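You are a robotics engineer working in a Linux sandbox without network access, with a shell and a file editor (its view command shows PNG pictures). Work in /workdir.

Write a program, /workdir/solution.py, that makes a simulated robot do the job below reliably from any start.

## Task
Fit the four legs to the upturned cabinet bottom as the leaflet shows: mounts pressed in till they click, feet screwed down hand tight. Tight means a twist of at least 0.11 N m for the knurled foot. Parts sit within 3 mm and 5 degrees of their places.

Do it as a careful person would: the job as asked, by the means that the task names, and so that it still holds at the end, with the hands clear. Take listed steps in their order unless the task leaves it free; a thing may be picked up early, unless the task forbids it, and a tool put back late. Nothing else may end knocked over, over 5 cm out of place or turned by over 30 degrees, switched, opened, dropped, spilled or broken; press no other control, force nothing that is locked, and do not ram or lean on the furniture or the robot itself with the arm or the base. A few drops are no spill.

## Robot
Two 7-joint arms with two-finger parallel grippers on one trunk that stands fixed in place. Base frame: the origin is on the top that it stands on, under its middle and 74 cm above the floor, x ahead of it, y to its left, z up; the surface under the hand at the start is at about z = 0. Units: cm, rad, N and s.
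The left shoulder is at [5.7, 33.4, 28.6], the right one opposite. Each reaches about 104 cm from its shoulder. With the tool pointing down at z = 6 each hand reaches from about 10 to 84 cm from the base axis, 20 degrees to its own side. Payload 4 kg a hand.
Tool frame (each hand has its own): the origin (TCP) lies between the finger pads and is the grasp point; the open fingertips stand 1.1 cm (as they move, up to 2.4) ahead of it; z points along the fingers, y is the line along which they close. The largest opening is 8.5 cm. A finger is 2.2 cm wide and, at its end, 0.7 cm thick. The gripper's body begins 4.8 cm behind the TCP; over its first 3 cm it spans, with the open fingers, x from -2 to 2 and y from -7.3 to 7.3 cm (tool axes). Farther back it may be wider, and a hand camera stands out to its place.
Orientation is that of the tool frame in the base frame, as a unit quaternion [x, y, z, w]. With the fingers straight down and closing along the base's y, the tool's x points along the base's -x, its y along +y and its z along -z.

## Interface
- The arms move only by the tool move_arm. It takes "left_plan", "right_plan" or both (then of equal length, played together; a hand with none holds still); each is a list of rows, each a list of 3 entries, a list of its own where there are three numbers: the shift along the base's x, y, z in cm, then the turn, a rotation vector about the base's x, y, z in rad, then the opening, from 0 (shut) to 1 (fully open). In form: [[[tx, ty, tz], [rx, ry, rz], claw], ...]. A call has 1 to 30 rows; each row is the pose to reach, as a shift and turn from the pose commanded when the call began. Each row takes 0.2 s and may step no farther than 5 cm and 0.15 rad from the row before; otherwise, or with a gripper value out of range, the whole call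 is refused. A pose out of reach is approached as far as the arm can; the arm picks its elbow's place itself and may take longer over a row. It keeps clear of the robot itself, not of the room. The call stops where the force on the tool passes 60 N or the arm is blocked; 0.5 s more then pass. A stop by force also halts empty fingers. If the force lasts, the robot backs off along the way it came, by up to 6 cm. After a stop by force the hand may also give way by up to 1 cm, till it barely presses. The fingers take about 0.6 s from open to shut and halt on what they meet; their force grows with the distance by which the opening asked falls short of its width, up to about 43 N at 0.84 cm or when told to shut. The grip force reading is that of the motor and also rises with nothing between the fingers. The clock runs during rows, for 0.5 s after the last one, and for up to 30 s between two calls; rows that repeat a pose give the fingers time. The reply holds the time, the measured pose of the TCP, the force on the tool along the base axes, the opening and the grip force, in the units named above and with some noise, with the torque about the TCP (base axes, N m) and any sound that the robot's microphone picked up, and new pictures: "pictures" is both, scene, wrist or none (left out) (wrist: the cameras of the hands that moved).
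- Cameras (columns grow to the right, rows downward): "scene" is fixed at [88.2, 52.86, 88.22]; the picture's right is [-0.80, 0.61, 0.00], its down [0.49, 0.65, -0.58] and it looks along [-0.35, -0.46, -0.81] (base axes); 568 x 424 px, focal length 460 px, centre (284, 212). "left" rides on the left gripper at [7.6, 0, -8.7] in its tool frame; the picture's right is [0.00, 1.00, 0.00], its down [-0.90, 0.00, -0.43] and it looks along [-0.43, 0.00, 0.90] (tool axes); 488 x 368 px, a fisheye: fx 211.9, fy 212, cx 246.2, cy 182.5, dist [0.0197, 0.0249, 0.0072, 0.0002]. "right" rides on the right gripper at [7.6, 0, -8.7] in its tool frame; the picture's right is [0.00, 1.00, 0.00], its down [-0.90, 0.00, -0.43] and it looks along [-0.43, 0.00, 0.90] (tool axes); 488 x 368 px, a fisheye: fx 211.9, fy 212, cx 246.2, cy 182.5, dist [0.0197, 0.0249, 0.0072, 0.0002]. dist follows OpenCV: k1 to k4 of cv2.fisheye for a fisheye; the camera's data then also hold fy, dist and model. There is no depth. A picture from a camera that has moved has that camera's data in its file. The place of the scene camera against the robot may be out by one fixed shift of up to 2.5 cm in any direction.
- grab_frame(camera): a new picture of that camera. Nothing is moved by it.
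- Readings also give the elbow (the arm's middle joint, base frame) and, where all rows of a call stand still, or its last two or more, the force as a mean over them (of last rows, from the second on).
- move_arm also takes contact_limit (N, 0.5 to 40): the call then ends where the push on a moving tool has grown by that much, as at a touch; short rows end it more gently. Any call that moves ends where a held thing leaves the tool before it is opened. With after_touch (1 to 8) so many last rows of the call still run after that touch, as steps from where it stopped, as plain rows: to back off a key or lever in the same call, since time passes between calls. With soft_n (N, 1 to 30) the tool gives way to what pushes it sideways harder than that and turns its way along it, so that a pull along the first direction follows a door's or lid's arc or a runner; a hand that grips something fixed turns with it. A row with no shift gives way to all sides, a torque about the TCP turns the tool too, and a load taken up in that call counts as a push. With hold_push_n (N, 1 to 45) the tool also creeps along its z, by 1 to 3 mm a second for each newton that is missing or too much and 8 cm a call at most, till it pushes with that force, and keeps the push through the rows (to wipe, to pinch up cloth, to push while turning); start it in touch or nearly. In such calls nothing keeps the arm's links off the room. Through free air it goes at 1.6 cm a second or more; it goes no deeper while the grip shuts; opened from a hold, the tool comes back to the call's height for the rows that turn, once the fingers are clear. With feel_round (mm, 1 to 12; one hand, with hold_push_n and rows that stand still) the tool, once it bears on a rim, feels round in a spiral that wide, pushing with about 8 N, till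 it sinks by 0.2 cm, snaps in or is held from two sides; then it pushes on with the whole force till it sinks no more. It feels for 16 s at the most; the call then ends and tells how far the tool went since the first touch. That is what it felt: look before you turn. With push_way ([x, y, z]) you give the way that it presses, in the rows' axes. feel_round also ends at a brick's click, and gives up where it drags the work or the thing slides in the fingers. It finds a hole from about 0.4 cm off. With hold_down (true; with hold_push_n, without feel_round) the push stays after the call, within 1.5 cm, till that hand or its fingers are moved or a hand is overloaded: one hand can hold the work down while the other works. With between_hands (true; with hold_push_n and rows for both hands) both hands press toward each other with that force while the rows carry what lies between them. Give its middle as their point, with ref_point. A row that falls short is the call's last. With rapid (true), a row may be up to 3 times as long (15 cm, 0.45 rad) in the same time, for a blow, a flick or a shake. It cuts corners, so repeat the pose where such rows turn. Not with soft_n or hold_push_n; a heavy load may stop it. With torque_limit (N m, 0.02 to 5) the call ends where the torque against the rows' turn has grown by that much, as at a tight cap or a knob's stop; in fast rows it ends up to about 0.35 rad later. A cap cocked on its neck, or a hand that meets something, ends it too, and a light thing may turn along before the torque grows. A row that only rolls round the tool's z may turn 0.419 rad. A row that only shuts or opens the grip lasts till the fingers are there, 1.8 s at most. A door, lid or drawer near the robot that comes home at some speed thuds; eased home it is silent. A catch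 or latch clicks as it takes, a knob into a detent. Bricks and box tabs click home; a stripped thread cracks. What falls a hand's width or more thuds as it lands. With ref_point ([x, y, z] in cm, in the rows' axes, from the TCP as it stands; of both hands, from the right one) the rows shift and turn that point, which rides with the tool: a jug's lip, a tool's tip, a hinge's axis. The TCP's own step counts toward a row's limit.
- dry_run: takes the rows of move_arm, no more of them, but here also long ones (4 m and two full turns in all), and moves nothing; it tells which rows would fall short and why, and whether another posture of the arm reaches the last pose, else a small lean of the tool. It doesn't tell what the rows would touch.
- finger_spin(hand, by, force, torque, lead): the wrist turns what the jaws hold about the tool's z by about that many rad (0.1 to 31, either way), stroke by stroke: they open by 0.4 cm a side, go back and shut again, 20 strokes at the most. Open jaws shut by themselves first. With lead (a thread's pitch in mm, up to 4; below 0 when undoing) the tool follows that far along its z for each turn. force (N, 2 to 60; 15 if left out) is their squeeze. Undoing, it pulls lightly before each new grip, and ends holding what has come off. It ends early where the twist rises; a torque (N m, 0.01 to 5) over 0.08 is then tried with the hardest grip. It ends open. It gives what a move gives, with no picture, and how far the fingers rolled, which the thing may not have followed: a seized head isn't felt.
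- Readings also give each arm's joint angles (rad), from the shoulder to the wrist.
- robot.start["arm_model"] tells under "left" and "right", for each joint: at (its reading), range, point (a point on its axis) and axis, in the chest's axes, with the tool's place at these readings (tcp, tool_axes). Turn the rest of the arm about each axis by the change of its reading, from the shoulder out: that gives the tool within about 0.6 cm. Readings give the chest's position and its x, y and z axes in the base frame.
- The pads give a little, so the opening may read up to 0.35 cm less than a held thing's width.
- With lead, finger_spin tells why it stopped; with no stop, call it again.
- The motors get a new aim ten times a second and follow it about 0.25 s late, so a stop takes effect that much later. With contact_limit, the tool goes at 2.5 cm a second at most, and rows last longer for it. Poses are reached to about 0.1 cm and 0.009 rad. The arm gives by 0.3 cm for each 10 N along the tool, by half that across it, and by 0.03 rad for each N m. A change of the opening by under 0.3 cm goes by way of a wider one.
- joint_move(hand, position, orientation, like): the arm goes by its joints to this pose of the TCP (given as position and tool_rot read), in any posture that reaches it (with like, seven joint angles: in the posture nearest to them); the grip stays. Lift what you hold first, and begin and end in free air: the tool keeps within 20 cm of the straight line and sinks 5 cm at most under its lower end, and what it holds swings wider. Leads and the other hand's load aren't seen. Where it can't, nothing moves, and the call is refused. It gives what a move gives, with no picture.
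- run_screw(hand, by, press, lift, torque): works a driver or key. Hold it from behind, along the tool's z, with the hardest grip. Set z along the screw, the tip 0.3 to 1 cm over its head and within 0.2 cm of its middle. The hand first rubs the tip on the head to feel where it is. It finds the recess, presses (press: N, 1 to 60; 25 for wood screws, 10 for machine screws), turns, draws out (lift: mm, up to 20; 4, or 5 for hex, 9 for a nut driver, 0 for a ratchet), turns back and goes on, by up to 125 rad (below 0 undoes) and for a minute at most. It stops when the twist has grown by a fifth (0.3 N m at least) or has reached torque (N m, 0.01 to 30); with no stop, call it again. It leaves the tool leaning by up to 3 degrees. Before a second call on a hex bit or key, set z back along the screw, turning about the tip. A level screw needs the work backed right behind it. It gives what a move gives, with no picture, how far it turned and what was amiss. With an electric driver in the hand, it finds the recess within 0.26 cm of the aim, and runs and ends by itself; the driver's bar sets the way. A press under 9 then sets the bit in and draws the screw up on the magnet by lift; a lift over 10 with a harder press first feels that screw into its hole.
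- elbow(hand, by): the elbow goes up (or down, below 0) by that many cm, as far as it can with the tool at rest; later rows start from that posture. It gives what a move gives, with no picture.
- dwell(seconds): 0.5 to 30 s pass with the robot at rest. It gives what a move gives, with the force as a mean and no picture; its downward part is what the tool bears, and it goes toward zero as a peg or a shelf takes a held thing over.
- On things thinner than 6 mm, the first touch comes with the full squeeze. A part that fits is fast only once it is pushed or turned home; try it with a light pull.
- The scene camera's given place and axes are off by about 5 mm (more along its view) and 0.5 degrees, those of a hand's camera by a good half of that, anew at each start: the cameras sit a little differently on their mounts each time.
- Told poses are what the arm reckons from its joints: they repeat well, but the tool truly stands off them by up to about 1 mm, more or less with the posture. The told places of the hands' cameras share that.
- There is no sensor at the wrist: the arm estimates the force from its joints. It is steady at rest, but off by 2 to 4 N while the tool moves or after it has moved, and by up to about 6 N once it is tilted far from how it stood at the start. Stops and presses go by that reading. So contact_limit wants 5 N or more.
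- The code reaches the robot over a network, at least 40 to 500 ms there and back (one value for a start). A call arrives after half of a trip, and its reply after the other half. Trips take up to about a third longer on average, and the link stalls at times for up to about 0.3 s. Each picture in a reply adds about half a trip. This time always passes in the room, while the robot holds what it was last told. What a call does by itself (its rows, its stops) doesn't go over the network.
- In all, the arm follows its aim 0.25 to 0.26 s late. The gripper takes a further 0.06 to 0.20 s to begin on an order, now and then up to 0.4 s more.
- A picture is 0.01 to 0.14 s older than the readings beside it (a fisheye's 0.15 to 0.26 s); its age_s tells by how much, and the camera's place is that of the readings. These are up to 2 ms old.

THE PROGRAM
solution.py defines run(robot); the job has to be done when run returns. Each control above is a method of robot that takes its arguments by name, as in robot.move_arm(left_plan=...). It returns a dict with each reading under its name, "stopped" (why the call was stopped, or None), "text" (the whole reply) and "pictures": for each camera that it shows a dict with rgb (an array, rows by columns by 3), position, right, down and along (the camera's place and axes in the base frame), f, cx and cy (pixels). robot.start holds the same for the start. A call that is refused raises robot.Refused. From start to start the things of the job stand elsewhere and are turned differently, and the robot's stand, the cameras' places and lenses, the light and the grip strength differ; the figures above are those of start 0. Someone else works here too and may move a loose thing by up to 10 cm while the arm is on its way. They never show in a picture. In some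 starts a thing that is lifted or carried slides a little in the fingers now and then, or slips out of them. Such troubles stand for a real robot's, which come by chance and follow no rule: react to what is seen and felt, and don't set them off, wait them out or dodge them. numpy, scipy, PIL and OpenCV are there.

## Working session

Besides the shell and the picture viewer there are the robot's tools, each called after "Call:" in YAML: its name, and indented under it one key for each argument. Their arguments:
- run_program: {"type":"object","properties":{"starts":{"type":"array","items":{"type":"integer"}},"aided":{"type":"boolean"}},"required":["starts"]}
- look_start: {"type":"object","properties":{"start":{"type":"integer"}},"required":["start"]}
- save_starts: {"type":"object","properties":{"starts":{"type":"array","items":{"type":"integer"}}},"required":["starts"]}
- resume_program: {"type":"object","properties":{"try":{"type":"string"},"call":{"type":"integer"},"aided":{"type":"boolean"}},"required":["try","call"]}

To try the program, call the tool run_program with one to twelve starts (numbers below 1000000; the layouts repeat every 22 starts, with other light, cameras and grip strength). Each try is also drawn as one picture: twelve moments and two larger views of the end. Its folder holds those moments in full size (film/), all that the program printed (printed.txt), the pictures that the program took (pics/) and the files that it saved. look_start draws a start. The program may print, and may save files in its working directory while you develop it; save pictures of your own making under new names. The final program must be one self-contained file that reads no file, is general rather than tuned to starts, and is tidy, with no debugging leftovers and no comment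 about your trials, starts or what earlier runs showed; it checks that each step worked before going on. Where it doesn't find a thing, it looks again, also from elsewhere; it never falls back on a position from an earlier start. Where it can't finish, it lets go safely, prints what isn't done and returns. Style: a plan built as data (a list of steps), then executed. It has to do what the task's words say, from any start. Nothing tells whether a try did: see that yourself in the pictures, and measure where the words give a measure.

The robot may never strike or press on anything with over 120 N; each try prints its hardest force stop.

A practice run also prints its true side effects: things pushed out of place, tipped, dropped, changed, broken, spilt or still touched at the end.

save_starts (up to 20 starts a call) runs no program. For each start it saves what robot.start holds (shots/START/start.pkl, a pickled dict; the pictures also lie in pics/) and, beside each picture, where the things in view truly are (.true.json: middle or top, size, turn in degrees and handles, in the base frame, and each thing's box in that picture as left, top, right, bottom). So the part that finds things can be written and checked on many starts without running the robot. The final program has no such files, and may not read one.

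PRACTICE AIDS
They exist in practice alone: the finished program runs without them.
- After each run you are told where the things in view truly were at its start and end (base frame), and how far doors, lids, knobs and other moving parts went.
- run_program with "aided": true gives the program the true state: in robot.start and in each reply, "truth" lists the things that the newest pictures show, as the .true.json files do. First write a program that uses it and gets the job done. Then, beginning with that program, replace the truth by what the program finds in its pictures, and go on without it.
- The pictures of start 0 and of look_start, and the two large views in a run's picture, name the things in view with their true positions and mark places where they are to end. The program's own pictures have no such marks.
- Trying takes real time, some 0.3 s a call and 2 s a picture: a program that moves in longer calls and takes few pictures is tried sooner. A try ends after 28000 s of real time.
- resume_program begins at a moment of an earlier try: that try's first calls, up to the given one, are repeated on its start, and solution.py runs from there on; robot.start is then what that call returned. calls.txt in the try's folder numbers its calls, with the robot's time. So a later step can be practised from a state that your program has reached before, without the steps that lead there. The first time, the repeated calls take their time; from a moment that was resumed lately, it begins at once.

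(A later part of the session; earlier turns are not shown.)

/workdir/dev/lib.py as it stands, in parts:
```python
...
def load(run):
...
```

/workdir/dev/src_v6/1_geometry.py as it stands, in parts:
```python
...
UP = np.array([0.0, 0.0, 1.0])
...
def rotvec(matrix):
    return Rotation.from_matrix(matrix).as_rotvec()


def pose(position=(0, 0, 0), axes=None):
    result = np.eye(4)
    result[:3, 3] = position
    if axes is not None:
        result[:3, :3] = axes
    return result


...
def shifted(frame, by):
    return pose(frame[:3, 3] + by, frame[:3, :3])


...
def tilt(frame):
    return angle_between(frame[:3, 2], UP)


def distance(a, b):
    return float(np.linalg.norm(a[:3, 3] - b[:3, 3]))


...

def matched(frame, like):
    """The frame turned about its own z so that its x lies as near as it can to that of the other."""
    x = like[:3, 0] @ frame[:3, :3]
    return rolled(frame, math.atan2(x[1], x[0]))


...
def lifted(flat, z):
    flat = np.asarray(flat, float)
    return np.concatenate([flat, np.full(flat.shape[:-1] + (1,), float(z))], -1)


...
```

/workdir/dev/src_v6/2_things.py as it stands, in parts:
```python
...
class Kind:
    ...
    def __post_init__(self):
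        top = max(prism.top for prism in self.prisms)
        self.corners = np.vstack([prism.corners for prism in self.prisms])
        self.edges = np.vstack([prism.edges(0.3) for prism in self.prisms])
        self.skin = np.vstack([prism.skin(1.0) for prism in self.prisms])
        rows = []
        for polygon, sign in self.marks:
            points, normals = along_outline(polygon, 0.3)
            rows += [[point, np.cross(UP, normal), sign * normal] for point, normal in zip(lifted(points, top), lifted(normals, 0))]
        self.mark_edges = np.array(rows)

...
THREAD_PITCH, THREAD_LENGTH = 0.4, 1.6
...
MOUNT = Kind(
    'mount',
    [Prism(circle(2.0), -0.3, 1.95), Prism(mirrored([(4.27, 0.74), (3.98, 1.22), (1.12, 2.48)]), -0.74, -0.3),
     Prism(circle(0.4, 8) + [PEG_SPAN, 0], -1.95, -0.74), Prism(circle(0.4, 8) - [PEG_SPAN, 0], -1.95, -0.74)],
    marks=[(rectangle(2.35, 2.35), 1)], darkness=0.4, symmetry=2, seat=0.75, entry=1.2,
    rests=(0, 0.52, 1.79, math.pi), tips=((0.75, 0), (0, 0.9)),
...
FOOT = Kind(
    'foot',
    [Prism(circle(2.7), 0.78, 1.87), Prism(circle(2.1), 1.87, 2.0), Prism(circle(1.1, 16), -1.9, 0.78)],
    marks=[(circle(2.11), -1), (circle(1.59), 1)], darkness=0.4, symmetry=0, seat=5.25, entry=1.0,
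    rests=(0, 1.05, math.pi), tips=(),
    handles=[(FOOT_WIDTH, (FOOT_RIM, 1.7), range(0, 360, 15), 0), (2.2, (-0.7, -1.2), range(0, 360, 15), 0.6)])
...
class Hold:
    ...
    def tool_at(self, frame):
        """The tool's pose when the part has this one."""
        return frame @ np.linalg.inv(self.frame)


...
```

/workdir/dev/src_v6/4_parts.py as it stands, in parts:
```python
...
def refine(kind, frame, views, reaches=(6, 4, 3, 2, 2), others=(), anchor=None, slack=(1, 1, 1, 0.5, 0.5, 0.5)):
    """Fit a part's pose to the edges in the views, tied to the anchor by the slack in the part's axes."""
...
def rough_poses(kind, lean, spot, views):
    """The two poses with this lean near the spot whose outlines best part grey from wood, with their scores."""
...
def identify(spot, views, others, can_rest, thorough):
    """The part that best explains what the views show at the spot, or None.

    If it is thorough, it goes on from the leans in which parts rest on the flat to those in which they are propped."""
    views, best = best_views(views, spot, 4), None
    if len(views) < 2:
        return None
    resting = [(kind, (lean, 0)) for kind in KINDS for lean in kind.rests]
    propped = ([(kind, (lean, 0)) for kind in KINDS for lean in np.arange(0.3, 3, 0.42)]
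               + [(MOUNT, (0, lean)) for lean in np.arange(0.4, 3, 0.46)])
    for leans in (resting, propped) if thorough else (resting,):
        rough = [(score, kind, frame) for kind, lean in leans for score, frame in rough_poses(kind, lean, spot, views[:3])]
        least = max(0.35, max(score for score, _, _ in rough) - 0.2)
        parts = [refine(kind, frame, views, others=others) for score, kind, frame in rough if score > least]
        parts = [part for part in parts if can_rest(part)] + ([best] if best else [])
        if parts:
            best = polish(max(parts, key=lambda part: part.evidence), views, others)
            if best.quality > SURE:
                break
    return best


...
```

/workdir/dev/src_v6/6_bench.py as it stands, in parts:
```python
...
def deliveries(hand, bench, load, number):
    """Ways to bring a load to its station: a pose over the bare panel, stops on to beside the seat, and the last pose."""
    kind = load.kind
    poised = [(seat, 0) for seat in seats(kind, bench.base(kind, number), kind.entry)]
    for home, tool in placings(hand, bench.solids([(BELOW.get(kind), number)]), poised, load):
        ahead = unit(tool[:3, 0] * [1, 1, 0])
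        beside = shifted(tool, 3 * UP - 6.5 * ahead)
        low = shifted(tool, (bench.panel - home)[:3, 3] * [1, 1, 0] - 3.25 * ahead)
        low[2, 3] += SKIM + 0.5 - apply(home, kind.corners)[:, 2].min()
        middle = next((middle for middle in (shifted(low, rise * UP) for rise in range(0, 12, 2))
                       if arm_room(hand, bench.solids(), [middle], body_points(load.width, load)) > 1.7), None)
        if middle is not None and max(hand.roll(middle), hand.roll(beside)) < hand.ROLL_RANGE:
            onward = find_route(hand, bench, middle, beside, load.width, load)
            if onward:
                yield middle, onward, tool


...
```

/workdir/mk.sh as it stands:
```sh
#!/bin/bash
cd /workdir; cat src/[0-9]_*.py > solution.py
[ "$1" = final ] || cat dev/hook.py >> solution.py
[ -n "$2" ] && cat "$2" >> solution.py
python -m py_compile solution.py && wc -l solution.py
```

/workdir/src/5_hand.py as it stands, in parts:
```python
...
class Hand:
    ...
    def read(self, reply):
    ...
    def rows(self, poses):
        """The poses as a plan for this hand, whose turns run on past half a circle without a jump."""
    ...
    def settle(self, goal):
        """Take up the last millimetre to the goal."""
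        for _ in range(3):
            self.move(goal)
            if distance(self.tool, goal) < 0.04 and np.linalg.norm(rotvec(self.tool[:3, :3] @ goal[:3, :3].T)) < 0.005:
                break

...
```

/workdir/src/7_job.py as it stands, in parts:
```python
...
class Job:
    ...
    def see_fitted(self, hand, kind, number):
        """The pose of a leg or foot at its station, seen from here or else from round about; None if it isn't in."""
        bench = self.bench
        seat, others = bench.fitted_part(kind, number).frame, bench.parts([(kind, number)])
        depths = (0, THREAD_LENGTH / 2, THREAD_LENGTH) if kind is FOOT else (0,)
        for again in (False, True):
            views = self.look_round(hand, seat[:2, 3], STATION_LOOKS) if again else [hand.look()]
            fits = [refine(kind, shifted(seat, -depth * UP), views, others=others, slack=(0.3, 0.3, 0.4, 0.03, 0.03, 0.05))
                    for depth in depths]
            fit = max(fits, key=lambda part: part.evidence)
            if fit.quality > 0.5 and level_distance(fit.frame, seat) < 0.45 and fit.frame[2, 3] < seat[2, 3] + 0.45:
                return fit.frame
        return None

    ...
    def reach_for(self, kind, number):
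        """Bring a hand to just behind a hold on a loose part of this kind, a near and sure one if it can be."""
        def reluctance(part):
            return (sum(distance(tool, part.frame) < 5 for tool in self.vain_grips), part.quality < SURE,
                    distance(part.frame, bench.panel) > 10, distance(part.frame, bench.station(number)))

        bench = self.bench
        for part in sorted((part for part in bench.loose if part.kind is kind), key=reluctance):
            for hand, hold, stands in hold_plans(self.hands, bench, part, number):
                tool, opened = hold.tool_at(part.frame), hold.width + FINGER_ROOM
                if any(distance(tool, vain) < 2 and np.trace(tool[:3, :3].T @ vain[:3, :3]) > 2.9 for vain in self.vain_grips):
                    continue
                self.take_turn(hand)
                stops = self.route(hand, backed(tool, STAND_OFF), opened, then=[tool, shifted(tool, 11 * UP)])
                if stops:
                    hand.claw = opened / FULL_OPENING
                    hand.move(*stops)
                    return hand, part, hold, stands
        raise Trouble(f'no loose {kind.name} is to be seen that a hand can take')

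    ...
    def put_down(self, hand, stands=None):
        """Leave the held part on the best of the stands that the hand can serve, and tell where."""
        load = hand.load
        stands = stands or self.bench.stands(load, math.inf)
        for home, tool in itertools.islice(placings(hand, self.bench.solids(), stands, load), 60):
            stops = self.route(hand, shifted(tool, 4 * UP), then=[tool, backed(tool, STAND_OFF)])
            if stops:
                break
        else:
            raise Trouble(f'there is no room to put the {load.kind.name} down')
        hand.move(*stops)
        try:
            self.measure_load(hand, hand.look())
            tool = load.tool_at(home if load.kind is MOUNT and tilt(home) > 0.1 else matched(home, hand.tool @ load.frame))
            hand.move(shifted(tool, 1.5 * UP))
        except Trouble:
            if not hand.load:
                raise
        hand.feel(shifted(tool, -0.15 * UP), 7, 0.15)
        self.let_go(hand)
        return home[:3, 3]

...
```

```bash
cd /workdir; python - <<'EOF'
def sub(f, a, b):
    s = open(f).read(); assert s.count(a) == 1, (f, a, s.count(a)); open(f, 'w').write(s.replace(a, b))
sub('src/2_things.py', """            rows += [[point, np.cross(UP, normal), sign * normal] for point, normal in zip(lifted(points, top), lifted(normals, 0))]
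""", """            for point, normal in zip(lifted(points, top), lifted(normals, 0)):
                rows.append([point, np.cross(UP, normal), sign * normal])
""")
sub('src/4_parts.py', """        rough = [(score, kind, frame) for kind, lean in leans for score, frame in rough_poses(kind, lean, spot, views[:3])]
""", """        rough = [(score, kind, frame) for kind, lean in leans
                 for score, frame in rough_poses(kind, lean, spot, views[:3])]
""")
sub('src/6_bench.py', '''"""Ways to bring a load to its station: a pose over the bare panel, stops on to beside the seat, and the last pose."""''',
 '''"""Ways to bring a load to its station: a pose over the bare panel, stops to beside the seat, a pose over it."""''')
sub('src/7_job.py', """        depths = (0, THREAD_LENGTH / 2, THREAD_LENGTH) if kind is FOOT else (0,)
""", """        depths = (0, THREAD_LENGTH / 2, THREAD_LENGTH) if kind is FOOT else (0,)
        slack = (0.3, 0.3, 0.4, 0.03, 0.03, 0.05)
""")
sub('src/7_job.py', """            fits = [refine(kind, shifted(seat, -depth * UP), views, others=others, slack=(0.3, 0.3, 0.4, 0.03, 0.03, 0.05))
                    for depth in depths]
""", """            fits = [refine(kind, shifted(seat, -depth * UP), views, others=others, slack=slack) for depth in depths]
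""")
sub('src/7_job.py', """                if any(distance(tool, vain) < 2 and np.trace(tool[:3, :3].T @ vain[:3, :3]) > 2.9 for vain in self.vain_grips):
""", """                if any(distance(tool, vain) < 2 and turn_between(tool, vain) < 0.32 for vain in self.vain_grips):
""")
sub('src/7_job.py', """            tool = load.tool_at(home if load.kind is MOUNT and tilt(home) > 0.1 else matched(home, hand.tool @ load.frame))
""", """            turn_matters = load.kind is MOUNT and tilt(home) > 0.1
            tool = load.tool_at(home if turn_matters else matched(home, hand.tool @ load.frame))
""")
sub('src/5_hand.py', "np.linalg.norm(rotvec(self.tool[:3, :3] @ goal[:3, :3].T)) < 0.005", "turn_between(self.tool, goal) < 0.005")
sub('src/1_geometry.py', """def matched(frame, like):""", """def turn_between(a, b):
    return float(np.linalg.norm(rotvec(a[:3, :3] @ b[:3, :3].T)))


def matched(frame, like):""")
EOF
./mk.sh final; awk 'length > 120 {print FILENAME": "FNR": "length}' src/*.py; python - <<'EOF'
import ast, collections, re
s = open('/workdir/solution.py').read(); t = ast.parse(s)
uses = collections.Counter()
for n in ast.walk(t):
    if isinstance(n, ast.Name) and isinstance(n.ctx, ast.Load): uses[n.id] += 1
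    if isinstance(n, ast.Attribute) and isinstance(n.ctx, ast.Load): uses[n.attr] += 1
for n in ast.walk(t):
    names = []
    if isinstance(n, (ast.FunctionDef, ast.ClassDef)): names = [n.name]
    if isinstance(n, ast.Name) and isinstance(n.ctx, ast.Store): names = [n.id]
    if isinstance(n, ast.Attribute) and isinstance(n.ctx, ast.Store): names = [n.attr]
    if isinstance(n, ast.alias): names = [(n.asname or n.name)]
    for x in names:
        if not uses[x] and not x.startswith('_'): print('unused', x, getattr(n, 'lineno', 0))
for f in ast.walk(t):
    if isinstance(f, ast.FunctionDef):
        loads = {n.id for n in ast.walk(f) if isinstance(n, ast.Name) and isinstance(n.ctx, ast.Load)}
        for x in {n.id for n in ast.walk(f) if isinstance(n, ast.Name) and isinstance(n.ctx, ast.Store)} | {a.arg for a in f.args.args}:
            if x not in loads and x not in ('_', 'self'): print('local unused', f.name, x)
print(re.findall(r'open\(|pickle|truth', s))
EOF
```

```text
1536 solution.py
unused run 1528
[]
```

```bash
cd /workdir; ./mk.sh; cp -r src dev/src_v7
```

```text
1633 solution.py
```

Call:
run_program:
  starts: [410,411,412,413,414,415,416,417,418,419,420,430]
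  aided: true

```text
start 410: the program ran to its end; ended at 1800 s after 779 calls; force stops 0; side effects: none; picture: runs/032_start410/film.png
truly, at the start (base frame, cm): cabinet leg middle [65.5, 23.5, 5.2], turned 110.0 degrees; cabinet leg middle [67.6, 35.3, 4.3], turned -77.0 degrees; cabinet leg middle [52.0, 26.2, 5.2], turned 7.0 degrees; cabinet leg middle [42.3, 40.4, 5.2], turned 25.0 degrees; leg mount middle [65.2, -27.7, 2.9], turned 87.0 degrees; leg mount middle [68.9, -38.1, 2.4], turned 92.0 degrees; leg mount middle [45.9, -27.0, 3.1], turned 180.0 degrees; leg mount middle [55.6, -42.2, 2.9], turned -60.0 degrees; knurled foot middle [35.5, -27.0, 3.1], turned 90.0 degrees; knurled foot middle [26.1, -27.7, 2.0], turned 94.0 degrees; knurled foot middle [45.1, 22.0, 2.9], turned 166.0 degrees; knurled foot middle [32.7, 24.5, 2.9], turned 148.0 degrees; cabinet bottom panel middle [48.0, -2.0, 1.8], turned 90.0 degrees; leg leaflet middle [20.2, -2.0, 13.3], turned 90.0 degrees; leg job board middle [48.5, -2.0, 1.9], turned 90.0 degrees
truly, at the end (base frame, cm): cabinet leg middle [57.2, -13.2, 7.5], turned 178.0 degrees; cabinet leg middle [38.8, 9.2, 7.5], turned -92.0 degrees; cabinet leg middle [57.2, 9.2, 7.5], turned -2.0 degrees; cabinet leg middle [38.8, -13.2, 7.5], turned -3.0 degrees; leg mount middle [57.2, -13.2, 3.5], turned 90.0 degrees; leg mount middle [38.8, 9.2, 3.5], turned -90.0 degrees; leg mount middle [57.2, 9.2, 3.5], turned 90.0 degrees; leg mount middle [38.8, -13.2, 3.5], turned -90.0 degrees; knurled foot middle [57.2, -13.2, 11.1], turned 137.0 degrees; knurled foot middle [38.8, -13.2, 11.1], turned 177.0 degrees; knurled foot middle [57.2, 9.2, 11.1], turned 140.0 degrees; knurled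 foot middle [38.8, 9.2, 11.1], turned 119.0 degrees; crew t-shirt middle [36.9, -61.7, 4.6], its own corners (two of the hem, then the upper outer ends) [[23.6, -62.1, 0.6], [37.7, -60.2, 0.5], [27.4, -71.9, 0.8], [28.9, -56.2, 0.5]], the middle of its top edge [50.2, -64.9, 1.3], 14% lying open; washing tray middle [23.0, -63.5, 2.5], turned 90.0 degrees
put in leg 2: the leg slipped out of the left hand
Foot 1 is down and bore a twist of 0.17 N m.
Foot 2 is down and bore a twist of 0.26 N m.
Foot 3 is down and bore a twist of 0.16 N m.
Foot 4 is down and bore a twist of 0.16 N m.
All four legs are fitted.

start 411: the program ran to its end; ended at 1920 s after 729 calls; force stops 0; side effects: none; picture: runs/032_start411/film.png
truly, at the start (base frame, cm): cabinet leg middle [38.5, 35.9, 5.2], turned 157.0 degrees; cabinet leg middle [48.4, 45.7, 5.2], turned 178.0 degrees; cabinet leg middle [72.6, 16.7, 4.3], turned -155.0 degrees; cabinet leg middle [58.2, 32.7, 5.2], turned -31.0 degrees; leg mount middle [62.7, -22.0, 3.1], turned 180.0 degrees; leg mount middle [67.8, -39.7, 2.4], turned 53.0 degrees; leg mount middle [50.9, -22.0, 3.1], turned 180.0 degrees; leg mount middle [47.7, -32.5, 3.1], turned 92.0 degrees; knurled foot middle [31.6, -31.6, 2.0], turned -32.0 degrees; knurled foot middle [34.2, -23.0, 2.0], turned 88.0 degrees; knurled foot middle [68.6, 30.9, 2.9], turned -133.0 degrees; knurled foot middle [55.3, 44.4, 2.9], turned -49.0 degrees; cabinet bottom panel middle [53.0, 3.0, 1.8], turned 90.0 degrees; leg job board middle [53.5, 3.0, 1.9], turned 90.0 degrees; leg leaflet middle [22.4, 4.8, 13.3], turned 96.0 degrees
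truly, at the end (base frame, cm): cabinet leg middle [43.8, -8.2, 7.5], turned 88.0 degrees; cabinet leg middle [43.8, 14.2, 7.5], turned 178.0 degrees; cabinet leg middle [62.2, -8.2, 7.5], turned 178.0 degrees; cabinet leg middle [62.2, 14.2, 7.5], turned -92.0 degrees; leg mount middle [62.2, -8.2, 3.5], turned 90.0 degrees; leg mount middle [43.8, 14.2, 3.5], turned 91.0 degrees; leg mount middle [62.2, 14.2, 3.5], turned 90.0 degrees; leg mount middle [43.8, -8.2, 3.5], turned 90.0 degrees; knurled foot middle [43.8, -8.2, 11.1], turned 43.0 degrees; knurled foot middle [62.2, -8.2, 11.1], turned 109.0 degrees; knurled foot middle [62.2, 14.2, 11.1], turned -178.0 degrees; knurled foot middle [43.8, 14.2, 11.1], turned -84.0 degrees; crew t-shirt middle [41.9, -56.7, 4.6], its own corners (two of the hem, then the upper outer ends) [[28.6, -57.1, 0.6], [42.7, -55.2, 0.5], [32.4, -66.9, 0.8], [33.9, -51.2, 0.5]], the middle of its top edge [55.2, -59.9, 1.3], 14% lying open; washing tray middle [28.0, -58.5, 2.5], turned 90.0 degrees; crew t-shirt middle [14.1, -60.3, 4.6], its own corners (two of the hem, then the upper outer ends) [[27.3, -60.0, 0.6], [13.3, -61.8, 0.5], [23.6, -50.1, 0.8], [22.1, -65.9, 0.5]], the middle of its top edge [0.8, -57.1, 1.3], 14% lying open
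press in mount 3: the mount slipped out of the right hand
Foot 1 is down and bore a twist of 0.15 N m.
Foot 2 is down and bore a twist of 0.17 N m.
Foot 3 is down and bore a twist of 0.18 N m.
Foot 4 is down and bore a twist of 0.16 N m.
All four legs are fitted.

start 412: the program ran to its end; ended at 1882 s after 758 calls; force stops 0; side effects: none; picture: runs/032_start412/film.png
truly, at the start (base frame, cm): cabinet leg middle [37.2, 35.5, 5.2], turned -62.0 degrees; cabinet leg middle [69.1, 36.7, 5.2], turned 115.0 degrees; cabinet leg middle [48.0, 44.0, 5.2], turned -109.0 degrees; cabinet leg middle [52.8, 31.4, 5.2], turned -52.0 degrees; leg mount middle [60.8, -21.6, 3.1], turned 74.0 degrees; leg mount middle [70.6, -30.7, 2.4], turned -74.0 degrees; leg mount middle [50.9, -22.0, 3.1], turned -180.0 degrees; leg mount middle [49.2, -37.6, 2.9], turned -33.0 degrees; knurled foot middle [39.4, -37.3, 2.9], turned -84.0 degrees; knurled foot middle [32.1, -22.8, 2.0], turned -108.0 degrees; knurled foot middle [41.1, 27.5, 3.0], turned 88.0 degrees; knurled foot middle [57.1, 45.7, 2.9], turned -92.0 degrees; cabinet bottom panel middle [53.0, 3.0, 1.8], turned 90.0 degrees; leg leaflet middle [23.1, 5.1, 13.3], turned 91.0 degrees; leg job board middle [53.5, 3.0, 1.9], turned 90.0 degrees
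truly, at the end (base frame, cm): cabinet leg middle [43.8, -8.2, 7.5], turned -92.0 degrees; cabinet leg middle [62.2, 14.2, 7.5], turned 87.0 degrees; cabinet leg middle [43.8, 14.2, 7.5], turned 178.0 degrees; cabinet leg middle [62.2, -8.2, 7.5], turned -92.0 degrees; leg mount middle [62.2, -8.2, 3.5], turned 90.0 degrees; leg mount middle [43.8, 14.2, 3.5], turned -90.0 degrees; leg mount middle [62.2, 14.2, 3.5], turned 90.0 degrees; leg mount middle [43.8, -8.2, 3.5], turned -90.0 degrees; knurled foot middle [43.8, -8.2, 11.1], turned -95.0 degrees; knurled foot middle [62.2, -8.2, 11.1], turned -136.0 degrees; knurled foot middle [62.2, 14.2, 11.1], turned 56.0 degrees; knurled foot middle [43.8, 14.2, 11.1], turned -123.0 degrees; crew t-shirt middle [41.9, -56.7, 4.6], its own corners (two of the hem, then the upper outer ends) [[28.6, -57.1, 0.6], [42.7, -55.2, 0.5], [32.4, -66.9, 0.8], [33.9, -51.2, 0.5]], the middle of its top edge [55.2, -59.9, 1.3], 14% lying open; washing tray middle [28.0, -58.5, 2.5], turned 90.0 degrees; crew t-shirt middle [14.1, -60.3, 4.6], its own corners (two of the hem, then the upper outer ends) [[27.4, -59.9, 0.6], [13.3, -61.8, 0.5], [23.6, -50.1, 0.8], [22.1, -65.8, 0.5]], the middle of its top edge [0.8, -57.1, 1.3], 14% lying open
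press in mount 1: the mount is no longer where it was
put in leg 4: the leg slipped out of the left hand
Foot 1 is down and bore a twist of 0.17 N m.
Foot 2 is down and bore a twist of 0.18 N m.
Foot 3 is down and bore a twist of 0.18 N m.
Foot 4 is down and bore a twist of 0.20 N m.
All four legs are fitted.

start 413: the program ran to its end; ended at 1684 s after 721 calls; force stops 0; side effects: none; picture: runs/032_start413/film.png
truly, at the start (base frame, cm): cabinet leg middle [29.5, 26.0, 4.3], turned -96.0 degrees; cabinet leg middle [64.3, 21.6, 5.2], turned -176.0 degrees; cabinet leg middle [48.5, 27.8, 5.2], turned 83.0 degrees; cabinet leg middle [45.3, 40.7, 5.2], turned -54.0 degrees; leg mount middle [46.8, -28.0, 3.1], turned 105.0 degrees; leg mount middle [67.3, -32.5, 2.0], turned 77.0 degrees; leg mount middle [58.1, -43.1, 2.9], turned -56.0 degrees; leg mount middle [45.9, -36.5, 3.1], turned 180.0 degrees; knurled foot middle [27.7, -28.8, 2.0], turned -71.0 degrees; knurled foot middle [35.9, -43.6, 2.9], turned -163.0 degrees; knurled foot middle [36.6, 20.9, 3.0], turned 86.0 degrees; knurled foot middle [57.4, 39.8, 2.9], turned 150.0 degrees; cabinet bottom panel middle [48.0, -2.0, 1.8], turned 90.0 degrees; leg job board middle [48.5, -2.0, 1.9], turned 90.0 degrees; leg leaflet middle [18.8, -0.1, 13.3], turned 88.0 degrees
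truly, at the end (base frame, cm): cabinet leg middle [38.8, -13.2, 7.5], turned 177.0 degrees; cabinet leg middle [57.2, -13.2, 7.5], turned 177.0 degrees; cabinet leg middle [57.2, 9.2, 7.5], turned 87.0 degrees; cabinet leg middle [38.8, 9.2, 7.5], turned -92.0 degrees; leg mount middle [57.2, -13.2, 3.5], turned 90.0 degrees; leg mount middle [57.2, 9.2, 3.5], turned 90.0 degrees; leg mount middle [38.8, 9.2, 3.5], turned -90.0 degrees; leg mount middle [38.8, -13.2, 3.5], turned 90.0 degrees; knurled foot middle [57.2, -13.2, 11.1], turned -50.0 degrees; knurled foot middle [38.8, -13.2, 11.1], turned -160.0 degrees; knurled foot middle [57.2, 9.2, 11.1], turned 25.0 degrees; knurled foot middle [38.8, 9.2, 11.1], turned 98.0 degrees; crew t-shirt middle [36.9, -61.7, 4.6], its own corners (two of the hem, then the upper outer ends) [[23.6, -62.1, 0.6], [37.7, -60.2, 0.5], [27.4, -71.9, 0.8], [28.9, -56.2, 0.5]], the middle of its top edge [50.2, -64.9, 1.3], 14% lying open; washing tray middle [23.0, -63.5, 2.5], turned 90.0 degrees
Foot 1 is down and bore a twist of 0.17 N m.
Foot 2 is down and bore a twist of 0.20 N m.
screw on foot 3: the foot slipped out of the right hand
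Foot 3 is down and bore a twist of 0.20 N m.
Foot 4 is down and bore a twist of 0.16 N m.
All four legs are fitted.

start 414: the program ran to its end; ended at 2350 s after 935 calls; force stops 0; side effects: none; picture: runs/032_start414/film.png
truly, at the start (base frame, cm): cabinet leg middle [67.6, 9.4, 4.3], turned 67.0 degrees; cabinet leg middle [53.8, 41.0, 5.2], turned 56.0 degrees; cabinet leg middle [23.2, 23.0, 1.6], turned 92.0 degrees; cabinet leg middle [46.2, 41.1, 5.2], turned 127.0 degrees; leg mount middle [57.7, -27.0, 3.1], turned -180.0 degrees; leg mount middle [59.2, -32.8, 2.8], turned 0.0 degrees; leg mount middle [45.9, -27.0, 3.1], turned -180.0 degrees; leg mount middle [59.9, -46.2, 2.4], turned -117.0 degrees; knurled foot middle [29.0, -34.2, 2.0], turned 15.0 degrees; knurled foot middle [38.1, -42.9, 2.9], turned -10.0 degrees; knurled foot middle [45.6, 24.3, 2.9], turned -177.0 degrees; knurled foot middle [38.4, 41.0, 2.9], turned 75.0 degrees; cabinet bottom panel middle [48.0, -2.0, 1.8], turned 90.0 degrees; leg job board middle [48.5, -2.0, 1.9], turned 90.0 degrees; leg leaflet middle [18.3, -3.5, 13.3], turned 94.0 degrees
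truly, at the end (base frame, cm): cabinet leg middle [57.2, -13.2, 7.5], turned -93.0 degrees; cabinet leg middle [57.2, 9.2, 7.5], turned -3.0 degrees; cabinet leg middle [38.8, -13.2, 7.5], turned -93.0 degrees; cabinet leg middle [38.8, 9.2, 7.5], turned 87.0 degrees; leg mount middle [57.2, -13.2, 3.5], turned 90.0 degrees; leg mount middle [38.8, -13.2, 3.5], turned -90.0 degrees; leg mount middle [57.2, 9.2, 3.5], turned 90.0 degrees; leg mount middle [38.8, 9.2, 3.5], turned -90.0 degrees; knurled foot middle [57.2, -13.2, 11.1], turned 42.0 degrees; knurled foot middle [38.8, -13.2, 11.1], turned 75.0 degrees; knurled foot middle [57.2, 9.2, 11.1], turned 157.0 degrees; knurled foot middle [38.8, 9.2, 11.1], turned 16.0 degrees; crew t-shirt middle [36.9, -61.7, 4.6], its own corners (two of the hem, then the upper outer ends) [[23.6, -62.1, 0.6], [37.7, -60.2, 0.5], [27.4, -71.9, 0.8], [28.9, -56.2, 0.5]], the middle of its top edge [50.2, -64.9, 1.3], 14% lying open; washing tray middle [23.0, -63.5, 2.5], turned 90.0 degrees
press in mount 4: the mount is no longer where it was
put in leg 3: the leg does not come to lie so that it can be fitted
Foot 1 is down and bore a twist of 0.18 N m.
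Foot 2 is down and bore a twist of 0.17 N m.
Foot 3 is down and bore a twist of 0.18 N m.
Foot 4 is down and bore a twist of 0.21 N m.
All four legs are fitted.

start 415: the program ran to its end; ended at 1745 s after 673 calls; force stops 0; side effects: none; picture: runs/032_start415/film.png
truly, at the start (base frame, cm): cabinet leg middle [68.0, 43.3, 5.2], turned 15.0 degrees; cabinet leg middle [53.4, 42.0, 5.2], turned -85.0 degrees; cabinet leg middle [70.1, 34.4, 5.2], turned -132.0 degrees; cabinet leg middle [73.7, 19.0, 4.3], turned 141.0 degrees; leg mount middle [64.7, -40.2, 2.4], turned 142.0 degrees; leg mount middle [62.5, -27.0, 2.9], turned 165.0 degrees; leg mount middle [30.8, -32.8, 2.0], turned 134.0 degrees; leg mount middle [50.9, -31.5, 3.1], turned 180.0 degrees; knurled foot middle [67.2, -18.6, 2.9], turned 176.0 degrees; knurled foot middle [43.9, -22.3, 3.0], turned -126.0 degrees; knurled foot middle [45.2, 31.7, 2.9], turned 106.0 degrees; knurled foot middle [34.6, 29.9, 1.9], turned 74.0 degrees; cabinet bottom panel middle [53.0, 3.0, 1.8], turned 90.0 degrees; leg job board middle [53.5, 3.0, 1.9], turned 90.0 degrees; leg leaflet middle [21.0, -2.1, 13.3], turned 98.0 degrees; crew t-shirt middle [41.9, -56.7, 4.6], its own corners (two of the hem, then the upper outer ends) [[28.6, -57.1, 0.6], [42.7, -55.2, 0.5], [32.4, -66.9, 0.8], [33.9, -51.2, 0.5]], the middle of its top edge [55.2, -59.9, 1.3], 14% lying open
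truly, at the end (base frame, cm): cabinet leg middle [43.8, 14.2, 7.5], turned -3.0 degrees; cabinet leg middle [43.8, -8.2, 7.5], turned 178.0 degrees; cabinet leg middle [62.2, 14.2, 7.5], turned 177.0 degrees; cabinet leg middle [62.2, -8.2, 7.5], turned 88.0 degrees; leg mount middle [43.8, 14.2, 3.5], turned 90.0 degrees; leg mount middle [62.2, -8.2, 3.5], turned 90.0 degrees; leg mount middle [43.8, -8.2, 3.5], turned 90.0 degrees; leg mount middle [62.2, 14.2, 3.5], turned 90.0 degrees; knurled foot middle [62.2, -8.2, 11.1], turned 146.0 degrees; knurled foot middle [43.8, -8.2, 11.1], turned -67.0 degrees; knurled foot middle [62.2, 14.2, 11.1], turned 152.0 degrees; knurled foot middle [43.8, 14.2, 11.1], turned -105.0 degrees; crew t-shirt middle [41.9, -56.7, 4.6], its own corners (two of the hem, then the upper outer ends) [[28.6, -57.1, 0.6], [42.7, -55.2, 0.5], [32.4, -66.9, 0.8], [33.9, -51.2, 0.5]], the middle of its top edge [55.2, -59.9, 1.3], 14% lying open; washing tray middle [28.0, -58.5, 2.5], turned 90.0 degrees; crew t-shirt middle [14.1, -60.3, 4.6], its own corners (two of the hem, then the upper outer ends) [[27.3, -60.0, 0.6], [13.3, -61.8, 0.5], [23.6, -50.1, 0.8], [22.1, -65.9, 0.5]], the middle of its top edge [0.8, -57.1, 1.3], 14% lying open
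Foot 1 is down and bore a twist of 0.15 N m.
Foot 2 is down and bore a twist of 0.20 N m.
Foot 3 is down and bore a twist of 0.22 N m.
Foot 4 is down and bore a twist of 0.18 N m.
All four legs are fitted.

start 416: the program ran to its end; ended at 1507 s after 638 calls; force stops 0; side effects: none; picture: runs/032_start416/film.png
truly, at the start (base frame, cm): cabinet leg middle [60.4, 31.8, 5.2], turned 137.0 degrees; cabinet leg middle [58.0, 44.4, 5.2], turned -140.0 degrees; cabinet leg middle [70.2, 34.5, 5.2], turned 96.0 degrees; cabinet leg middle [68.7, 44.5, 5.2], turned -5.0 degrees; leg mount middle [71.1, -23.3, 2.4], turned -66.0 degrees; leg mount middle [62.7, -31.5, 3.1], turned -180.0 degrees; leg mount middle [53.5, -21.9, 3.1], turned 122.0 degrees; leg mount middle [50.9, -31.5, 3.1], turned -180.0 degrees; knurled foot middle [30.7, -24.6, 2.0], turned -118.0 degrees; knurled foot middle [32.8, -35.7, 2.0], turned -93.0 degrees; knurled foot middle [40.9, 45.5, 2.9], turned 167.0 degrees; knurled foot middle [41.6, 36.2, 3.0], turned -11.0 degrees; leg leaflet middle [21.1, 3.4, 13.3], turned 97.0 degrees; cabinet bottom panel middle [53.0, 3.0, 1.8], turned 90.0 degrees; leg job board middle [53.5, 3.0, 1.9], turned 90.0 degrees
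truly, at the end (base frame, cm): cabinet leg middle [62.2, -8.2, 7.5], turned 88.0 degrees; cabinet leg middle [43.8, -8.2, 7.5], turned 178.0 degrees; cabinet leg middle [62.2, 14.2, 7.5], turned 88.0 degrees; cabinet leg middle [43.8, 14.2, 7.5], turned -2.0 degrees; leg mount middle [62.2, 14.2, 3.5], turned -90.0 degrees; leg mount middle [43.8, 14.2, 3.5], turned 90.0 degrees; leg mount middle [62.2, -8.2, 3.5], turned 90.0 degrees; leg mount middle [43.8, -8.2, 3.5], turned 91.0 degrees; knurled foot middle [62.2, -8.2, 11.1], turned -111.0 degrees; knurled foot middle [43.8, -8.2, 11.1], turned -56.0 degrees; knurled foot middle [43.8, 14.2, 11.1], turned 135.0 degrees; knurled foot middle [62.2, 14.2, 11.1], turned -70.0 degrees; crew t-shirt middle [41.9, -56.7, 4.6], its own corners (two of the hem, then the upper outer ends) [[28.6, -57.1, 0.6], [42.7, -55.2, 0.5], [32.4, -66.9, 0.8], [33.9, -51.2, 0.5]], the middle of its top edge [55.2, -59.9, 1.3], 14% lying open; washing tray middle [28.0, -58.5, 2.5], turned 90.0 degrees; crew t-shirt middle [14.1, -60.3, 4.6], its own corners (two of the hem, then the upper outer ends) [[27.4, -59.9, 0.6], [13.3, -61.8, 0.5], [23.6, -50.1, 0.8], [22.1, -65.8, 0.5]], the middle of its top edge [0.8, -57.1, 1.3], 14% lying open
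Foot 1 is down and bore a twist of 0.18 N m.
Foot 2 is down and bore a twist of 0.19 N m.
Foot 3 is down and bore a twist of 0.18 N m.
Foot 4 is down and bore a twist of 0.15 N m.
All four legs are fitted.

start 417: the program ran to its end; ended at 1848 s after 683 calls; force stops 0; side effects: none; picture: runs/032_start417/film.png
truly, at the start (base frame, cm): cabinet leg middle [67.4, 27.1, 4.3], turned 123.0 degrees; cabinet leg middle [58.5, 26.6, 5.2], turned -133.0 degrees; cabinet leg middle [65.3, 4.5, 5.2], turned -156.0 degrees; cabinet leg middle [45.4, 39.7, 5.2], turned -108.0 degrees; leg mount middle [47.3, -40.7, 2.8], turned 15.0 degrees; leg mount middle [65.3, -28.9, 2.4], turned 24.0 degrees; leg mount middle [45.9, -27.0, 3.1], turned 180.0 degrees; leg mount middle [61.4, -45.3, 2.4], turned 87.0 degrees; knurled foot middle [26.2, -34.2, 2.0], turned -119.0 degrees; knurled foot middle [35.5, -36.5, 3.1], turned 90.0 degrees; knurled foot middle [31.9, 32.7, 2.9], turned -79.0 degrees; knurled foot middle [32.5, 24.0, 2.9], turned 21.0 degrees; cabinet bottom panel middle [48.0, -2.0, 1.8], turned 90.0 degrees; leg job board middle [48.5, -2.0, 1.9], turned 90.0 degrees; leg leaflet middle [18.2, -2.8, 13.3], turned 93.0 degrees
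truly, at the end (base frame, cm): cabinet leg middle [38.8, -13.2, 7.5], turned 87.0 degrees; cabinet leg middle [57.2, 9.2, 7.5], turned 177.0 degrees; cabinet leg middle [57.2, -13.2, 7.5], turned 88.0 degrees; cabinet leg middle [38.8, 9.2, 7.5], turned 178.0 degrees; leg mount middle [38.8, -13.2, 3.5], turned -90.0 degrees; leg mount middle [57.2, -13.2, 3.5], turned 90.0 degrees; leg mount middle [57.2, 9.2, 3.5], turned 90.0 degrees; leg mount middle [38.8, 9.2, 3.5], turned 90.0 degrees; knurled foot middle [38.8, -13.2, 11.1], turned -50.0 degrees; knurled foot middle [57.2, -13.2, 11.1], turned 124.0 degrees; knurled foot middle [38.8, 9.2, 11.1], turned -112.0 degrees; knurled foot middle [57.2, 9.2, 11.1], turned 12.0 degrees; crew t-shirt middle [36.9, -61.7, 4.6], its own corners (two of the hem, then the upper outer ends) [[23.6, -62.1, 0.6], [37.7, -60.2, 0.5], [27.4, -71.9, 0.8], [28.9, -56.2, 0.5]], the middle of its top edge [50.2, -64.9, 1.3], 14% lying open; washing tray middle [23.0, -63.5, 2.5], turned 90.0 degrees
Foot 1 is down and bore a twist of 0.15 N m.
Foot 2 is down and bore a twist of 0.17 N m.
Foot 3 is down and bore a twist of 0.17 N m.
Foot 4 is down and bore a twist of 0.18 N m.
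All four legs are fitted.

start 418: the program ran to its end; ended at 1644 s after 635 calls; force stops 0; side effects: none; picture: runs/032_start418/film.png
truly, at the start (base frame, cm): cabinet leg middle [37.4, 31.0, 5.2], turned 36.0 degrees; cabinet leg middle [63.3, 30.7, 5.2], turned 87.0 degrees; cabinet leg middle [68.6, 23.7, 5.2], turned 92.0 degrees; cabinet leg middle [47.0, 46.4, 5.2], turned 87.0 degrees; leg mount middle [71.0, -23.2, 2.0], turned -90.0 degrees; leg mount middle [69.9, -33.5, 2.9], turned 85.0 degrees; leg mount middle [54.1, -27.4, 2.8], turned -12.0 degrees; leg mount middle [51.4, -37.9, 2.9], turned 0.0 degrees; knurled foot middle [40.5, -22.0, 3.1], turned 90.0 degrees; knurled foot middle [33.9, -26.8, 2.0], turned 0.0 degrees; knurled foot middle [51.0, 38.9, 2.9], turned -39.0 degrees; knurled foot middle [36.7, 41.5, 2.9], turned -62.0 degrees; leg leaflet middle [20.5, 4.2, 13.3], turned 89.0 degrees; cabinet bottom panel middle [53.0, 3.0, 1.8], turned 90.0 degrees; leg job board middle [53.5, 3.0, 1.9], turned 90.0 degrees
truly, at the end (base frame, cm): cabinet leg middle [43.8, -8.2, 7.5], turned -3.0 degrees; cabinet leg middle [62.2, 14.2, 7.5], turned 87.0 degrees; cabinet leg middle [62.2, -8.2, 7.5], turned 87.0 degrees; cabinet leg middle [43.8, 14.2, 7.5], turned 88.0 degrees; leg mount middle [62.2, -8.2, 3.5], turned -90.0 degrees; leg mount middle [43.8, 14.2, 3.5], turned 90.0 degrees; leg mount middle [62.2, 14.2, 3.5], turned -90.0 degrees; leg mount middle [43.8, -8.2, 3.5], turned -90.0 degrees; knurled foot middle [62.2, -8.2, 11.1], turned 111.0 degrees; knurled foot middle [43.8, -8.2, 11.1], turned 62.0 degrees; knurled foot middle [62.2, 14.2, 11.1], turned -56.0 degrees; knurled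 foot middle [43.8, 14.2, 11.1], turned -97.0 degrees; crew t-shirt middle [41.9, -56.7, 4.6], its own corners (two of the hem, then the upper outer ends) [[28.6, -57.1, 0.6], [42.7, -55.2, 0.5], [32.4, -66.9, 0.8], [33.9, -51.2, 0.5]], the middle of its top edge [55.2, -59.9, 1.3], 14% lying open; washing tray middle [28.0, -58.5, 2.5], turned 90.0 degrees; crew t-shirt middle [14.1, -60.3, 4.6], its own corners (two of the hem, then the upper outer ends) [[27.3, -60.0, 0.6], [13.3, -61.8, 0.5], [23.6, -50.1, 0.8], [22.1, -65.9, 0.5]], the middle of its top edge [0.8, -57.1, 1.3], 14% lying open
Foot 1 is down and bore a twist of 0.17 N m.
Foot 2 is down and bore a twist of 0.20 N m.
Foot 3 is down and bore a twist of 0.19 N m.
Foot 4 is down and bore a twist of 0.17 N m.
All four legs are fitted.

start 419: the program ran to its end; ended at 1895 s after 726 calls; force stops 0; side effects: none; picture: runs/032_start419/film.png
truly, at the start (base frame, cm): cabinet leg middle [44.4, 38.6, 5.2], turned 121.0 degrees; cabinet leg middle [55.6, 40.4, 5.2], turned -74.0 degrees; cabinet leg middle [32.8, 24.8, 4.3], turned 70.0 degrees; cabinet leg middle [72.8, 4.8, 4.3], turned 17.0 degrees; leg mount middle [70.1, -26.0, 2.4], turned 113.0 degrees; leg mount middle [63.5, -42.4, 2.9], turned -115.0 degrees; leg mount middle [50.9, -27.0, 3.1], turned 180.0 degrees; leg mount middle [48.7, -42.4, 2.9], turned 105.0 degrees; knurled foot middle [32.4, -31.8, 2.0], turned 172.0 degrees; knurled foot middle [38.6, -43.6, 2.9], turned 68.0 degrees; knurled foot middle [58.8, 21.4, 2.9], turned -95.0 degrees; knurled foot middle [66.6, 39.7, 2.9], turned 88.0 degrees; cabinet bottom panel middle [53.0, -2.0, 1.8], turned 90.0 degrees; leg job board middle [53.5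, -2.0, 1.9], turned 90.0 degrees; leg leaflet middle [20.6, -3.8, 13.3], turned 80.0 degrees; crew t-shirt middle [41.9, -61.7, 4.6], its own corners (two of the hem, then the upper outer ends) [[28.6, -62.1, 0.6], [42.7, -60.2, 0.5], [32.4, -71.9, 0.8], [33.9, -56.2, 0.5]], the middle of its top edge [55.2, -64.9, 1.3], 14% lying open
truly, at the end (base frame, cm): cabinet leg middle [43.8, 9.2, 7.5], turned 88.0 degrees; cabinet leg middle [62.2, 9.2, 7.5], turned -93.0 degrees; cabinet leg middle [43.8, -13.2, 7.5], turned -3.0 degrees; cabinet leg middle [62.2, -13.2, 7.5], turned -93.0 degrees; leg mount middle [62.2, -13.2, 3.5], turned 90.0 degrees; leg mount middle [43.8, 9.2, 3.5], turned -90.0 degrees; leg mount middle [62.2, 9.2, 3.5], turned 90.0 degrees; leg mount middle [43.8, -13.2, 3.5], turned 90.0 degrees; knurled foot middle [43.8, -13.2, 11.1], turned -156.0 degrees; knurled foot middle [43.8, 9.2, 11.1], turned 94.0 degrees; knurled foot middle [62.2, -13.2, 11.1], turned -130.0 degrees; knurled foot middle [62.2, 9.2, 11.1], turned 58.0 degrees; crew t-shirt middle [41.9, -61.7, 4.6], its own corners (two of the hem, then the upper outer ends) [[28.6, -62.1, 0.6], [42.7, -60.2, 0.5], [32.4, -71.9, 0.8], [33.9, -56.2, 0.5]], the middle of its top edge [55.2, -64.9, 1.3], 14% lying open; washing tray middle [28.0, -63.5, 2.5], turned 90.0 degrees; crew t-shirt middle [14.1, -65.3, 4.6], its own corners (two of the hem, then the upper outer ends) [[27.3, -65.0, 0.6], [13.3, -66.8, 0.5], [23.6, -55.1, 0.8], [22.1, -70.9, 0.5]], the middle of its top edge [0.8, -62.1, 1.3], 14% lying open
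press in mount 3: the holes are not where they were
Foot 1 is down and bore a twist of 0.18 N m.
Foot 2 is down and bore a twist of 0.22 N m.
Foot 3 is down and bore a twist of 0.21 N m.
Foot 4 is down and bore a twist of 0.15 N m.
All four legs are fitted.

start 420: the program ran to its end; ended at 1570 s after 666 calls; force stops 0; side effects: none; picture: runs/032_start420/film.png
truly, at the start (base frame, cm): cabinet leg middle [68.9, 19.8, 5.2], turned -109.0 degrees; cabinet leg middle [68.5, 34.6, 5.2], turned 92.0 degrees; cabinet leg middle [28.4, 31.8, 1.6], turned 80.0 degrees; cabinet leg middle [42.5, 39.3, 5.2], turned 150.0 degrees; leg mount middle [71.3, -11.0, 2.0], turned -89.0 degrees; leg mount middle [66.2, -36.7, 3.1], turned -54.0 degrees; leg mount middle [50.9, -27.0, 3.1], turned 180.0 degrees; leg mount middle [48.8, -35.8, 3.1], turned -70.0 degrees; knurled foot middle [40.5, -27.0, 3.1], turned 90.0 degrees; knurled foot middle [37.1, -36.6, 3.0], turned -152.0 degrees; knurled foot middle [58.6, 31.7, 2.9], turned -83.0 degrees; knurled foot middle [46.8, 28.0, 3.0], turned 33.0 degrees; leg leaflet middle [24.7, -3.7, 13.3], turned 90.0 degrees; cabinet bottom panel middle [53.0, -2.0, 1.8], turned 90.0 degrees; leg job board middle [53.5, -2.0, 1.9], turned 90.0 degrees
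truly, at the end (base frame, cm): cabinet leg middle [62.2, -13.2, 7.5], turned -92.0 degrees; cabinet leg middle [62.2, 9.2, 7.5], turned 87.0 degrees; cabinet leg middle [43.8, -13.2, 7.5], turned 178.0 degrees; cabinet leg middle [43.8, 9.2, 7.5], turned 88.0 degrees; leg mount middle [62.2, -13.2, 3.5], turned -90.0 degrees; leg mount middle [43.8, 9.2, 3.5], turned -90.0 degrees; leg mount middle [62.2, 9.2, 3.5], turned 90.0 degrees; leg mount middle [43.8, -13.2, 3.5], turned -90.0 degrees; knurled foot middle [62.2, -13.2, 11.1], turned 146.0 degrees; knurled foot middle [43.8, -13.2, 11.1], turned -131.0 degrees; knurled foot middle [62.2, 9.2, 11.1], turned -101.0 degrees; knurled foot middle [43.8, 9.2, 11.1], turned 38.0 degrees; crew t-shirt middle [41.9, -61.7, 4.6], its own corners (two of the hem, then the upper outer ends) [[28.6, -62.1, 0.6], [42.7, -60.2, 0.5], [32.4, -71.9, 0.8], [33.9, -56.2, 0.5]], the middle of its top edge [55.2, -64.9, 1.3], 14% lying open; washing tray middle [28.0, -63.5, 2.5], turned 90.0 degrees; crew t-shirt middle [14.1, -65.3, 4.6], its own corners (two of the hem, then the upper outer ends) [[27.3, -65.0, 0.6], [13.3, -66.8, 0.5], [23.6, -55.1, 0.8], [22.1, -70.9, 0.5]], the middle of its top edge [0.8, -62.1, 1.3], 14% lying open
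Foot 1 is down and bore a twist of 0.15 N m.
Foot 2 is down and bore a twist of 0.18 N m.
Foot 3 is down and bore a twist of 0.24 N m.
Foot 4 is down and bore a twist of 0.17 N m.
All four legs are fitted.

start 430: the program ran to its end; ended at 1778 s after 655 calls; force stops 0; side effects: none; picture: runs/032_start430/film.png
truly, at the start (base frame, cm): cabinet leg middle [63.2, 31.8, 5.2], turned -51.0 degrees; cabinet leg middle [43.1, 35.7, 5.2], turned -20.0 degrees; cabinet leg middle [37.6, 30.6, 5.2], turned 103.0 degrees; cabinet leg middle [69.3, 16.4, 5.2], turned 99.0 degrees; leg mount middle [31.5, -37.6, 2.0], turned 96.0 degrees; leg mount middle [70.2, -44.4, 2.4], turned 53.0 degrees; leg mount middle [73.5, -33.2, 2.4], turned 84.0 degrees; leg mount middle [54.4, -32.0, 3.1], turned 106.0 degrees; knurled foot middle [45.7, -39.1, 2.9], turned -162.0 degrees; knurled foot middle [60.3, -45.7, 2.9], turned 16.0 degrees; knurled foot middle [35.0, 22.1, 2.0], turned 8.0 degrees; knurled foot middle [53.3, 31.2, 2.9], turned 90.0 degrees; cabinet bottom panel middle [53.0, -7.0, 1.8], turned 90.0 degrees; leg job board middle [53.5, -7.0, 1.9], turned 90.0 degrees; leg leaflet middle [22.2, -6.2, 13.3], turned 92.0 degrees
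truly, at the end (base frame, cm): cabinet leg middle [62.2, 4.2, 7.5], turned -93.0 degrees; cabinet leg middle [43.8, 4.2, 7.5], turned -92.0 degrees; cabinet leg middle [43.8, -18.2, 7.5], turned -2.0 degrees; cabinet leg middle [62.2, -18.2, 7.5], turned 178.0 degrees; leg mount middle [43.8, -18.2, 3.5], turned 90.0 degrees; leg mount middle [43.8, 4.2, 3.5], turned 90.0 degrees; leg mount middle [62.2, 4.2, 3.5], turned -90.0 degrees; leg mount middle [62.2, -18.2, 3.5], turned 90.0 degrees; knurled foot middle [62.2, -18.2, 11.1], turned -142.0 degrees; knurled foot middle [43.8, -18.2, 11.2], turned 49.0 degrees; knurled foot middle [43.8, 4.2, 11.1], turned -26.0 degrees; knurled foot middle [62.2, 4.2, 11.1], turned 57.0 degrees; crew t-shirt middle [41.9, -66.7, 4.6], its own corners (two of the hem, then the upper outer ends) [[28.6, -67.1, 0.6], [42.7, -65.2, 0.5], [32.4, -76.9, 0.8], [33.9, -61.2, 0.5]], the middle of its top edge [55.2, -69.9, 1.3], 14% lying open; washing tray middle [28.0, -68.5, 2.5], turned 90.0 degrees; crew t-shirt middle [14.1, -70.3, 4.6], its own corners (two of the hem, then the upper outer ends) [[27.3, -70.0, 0.6], [13.3, -71.8, 0.5], [23.6, -60.1, 0.8], [22.1, -75.9, 0.5]], the middle of its top edge [0.8, -67.1, 1.3], 14% lying open
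Foot 1 is down and bore a twist of 0.20 N m.
Foot 2 is down and bore a twist of 0.21 N m.
Foot 3 is down and bore a twist of 0.16 N m.
Foot 4 is down and bore a twist of 0.26 N m.
All four legs are fitted.
```

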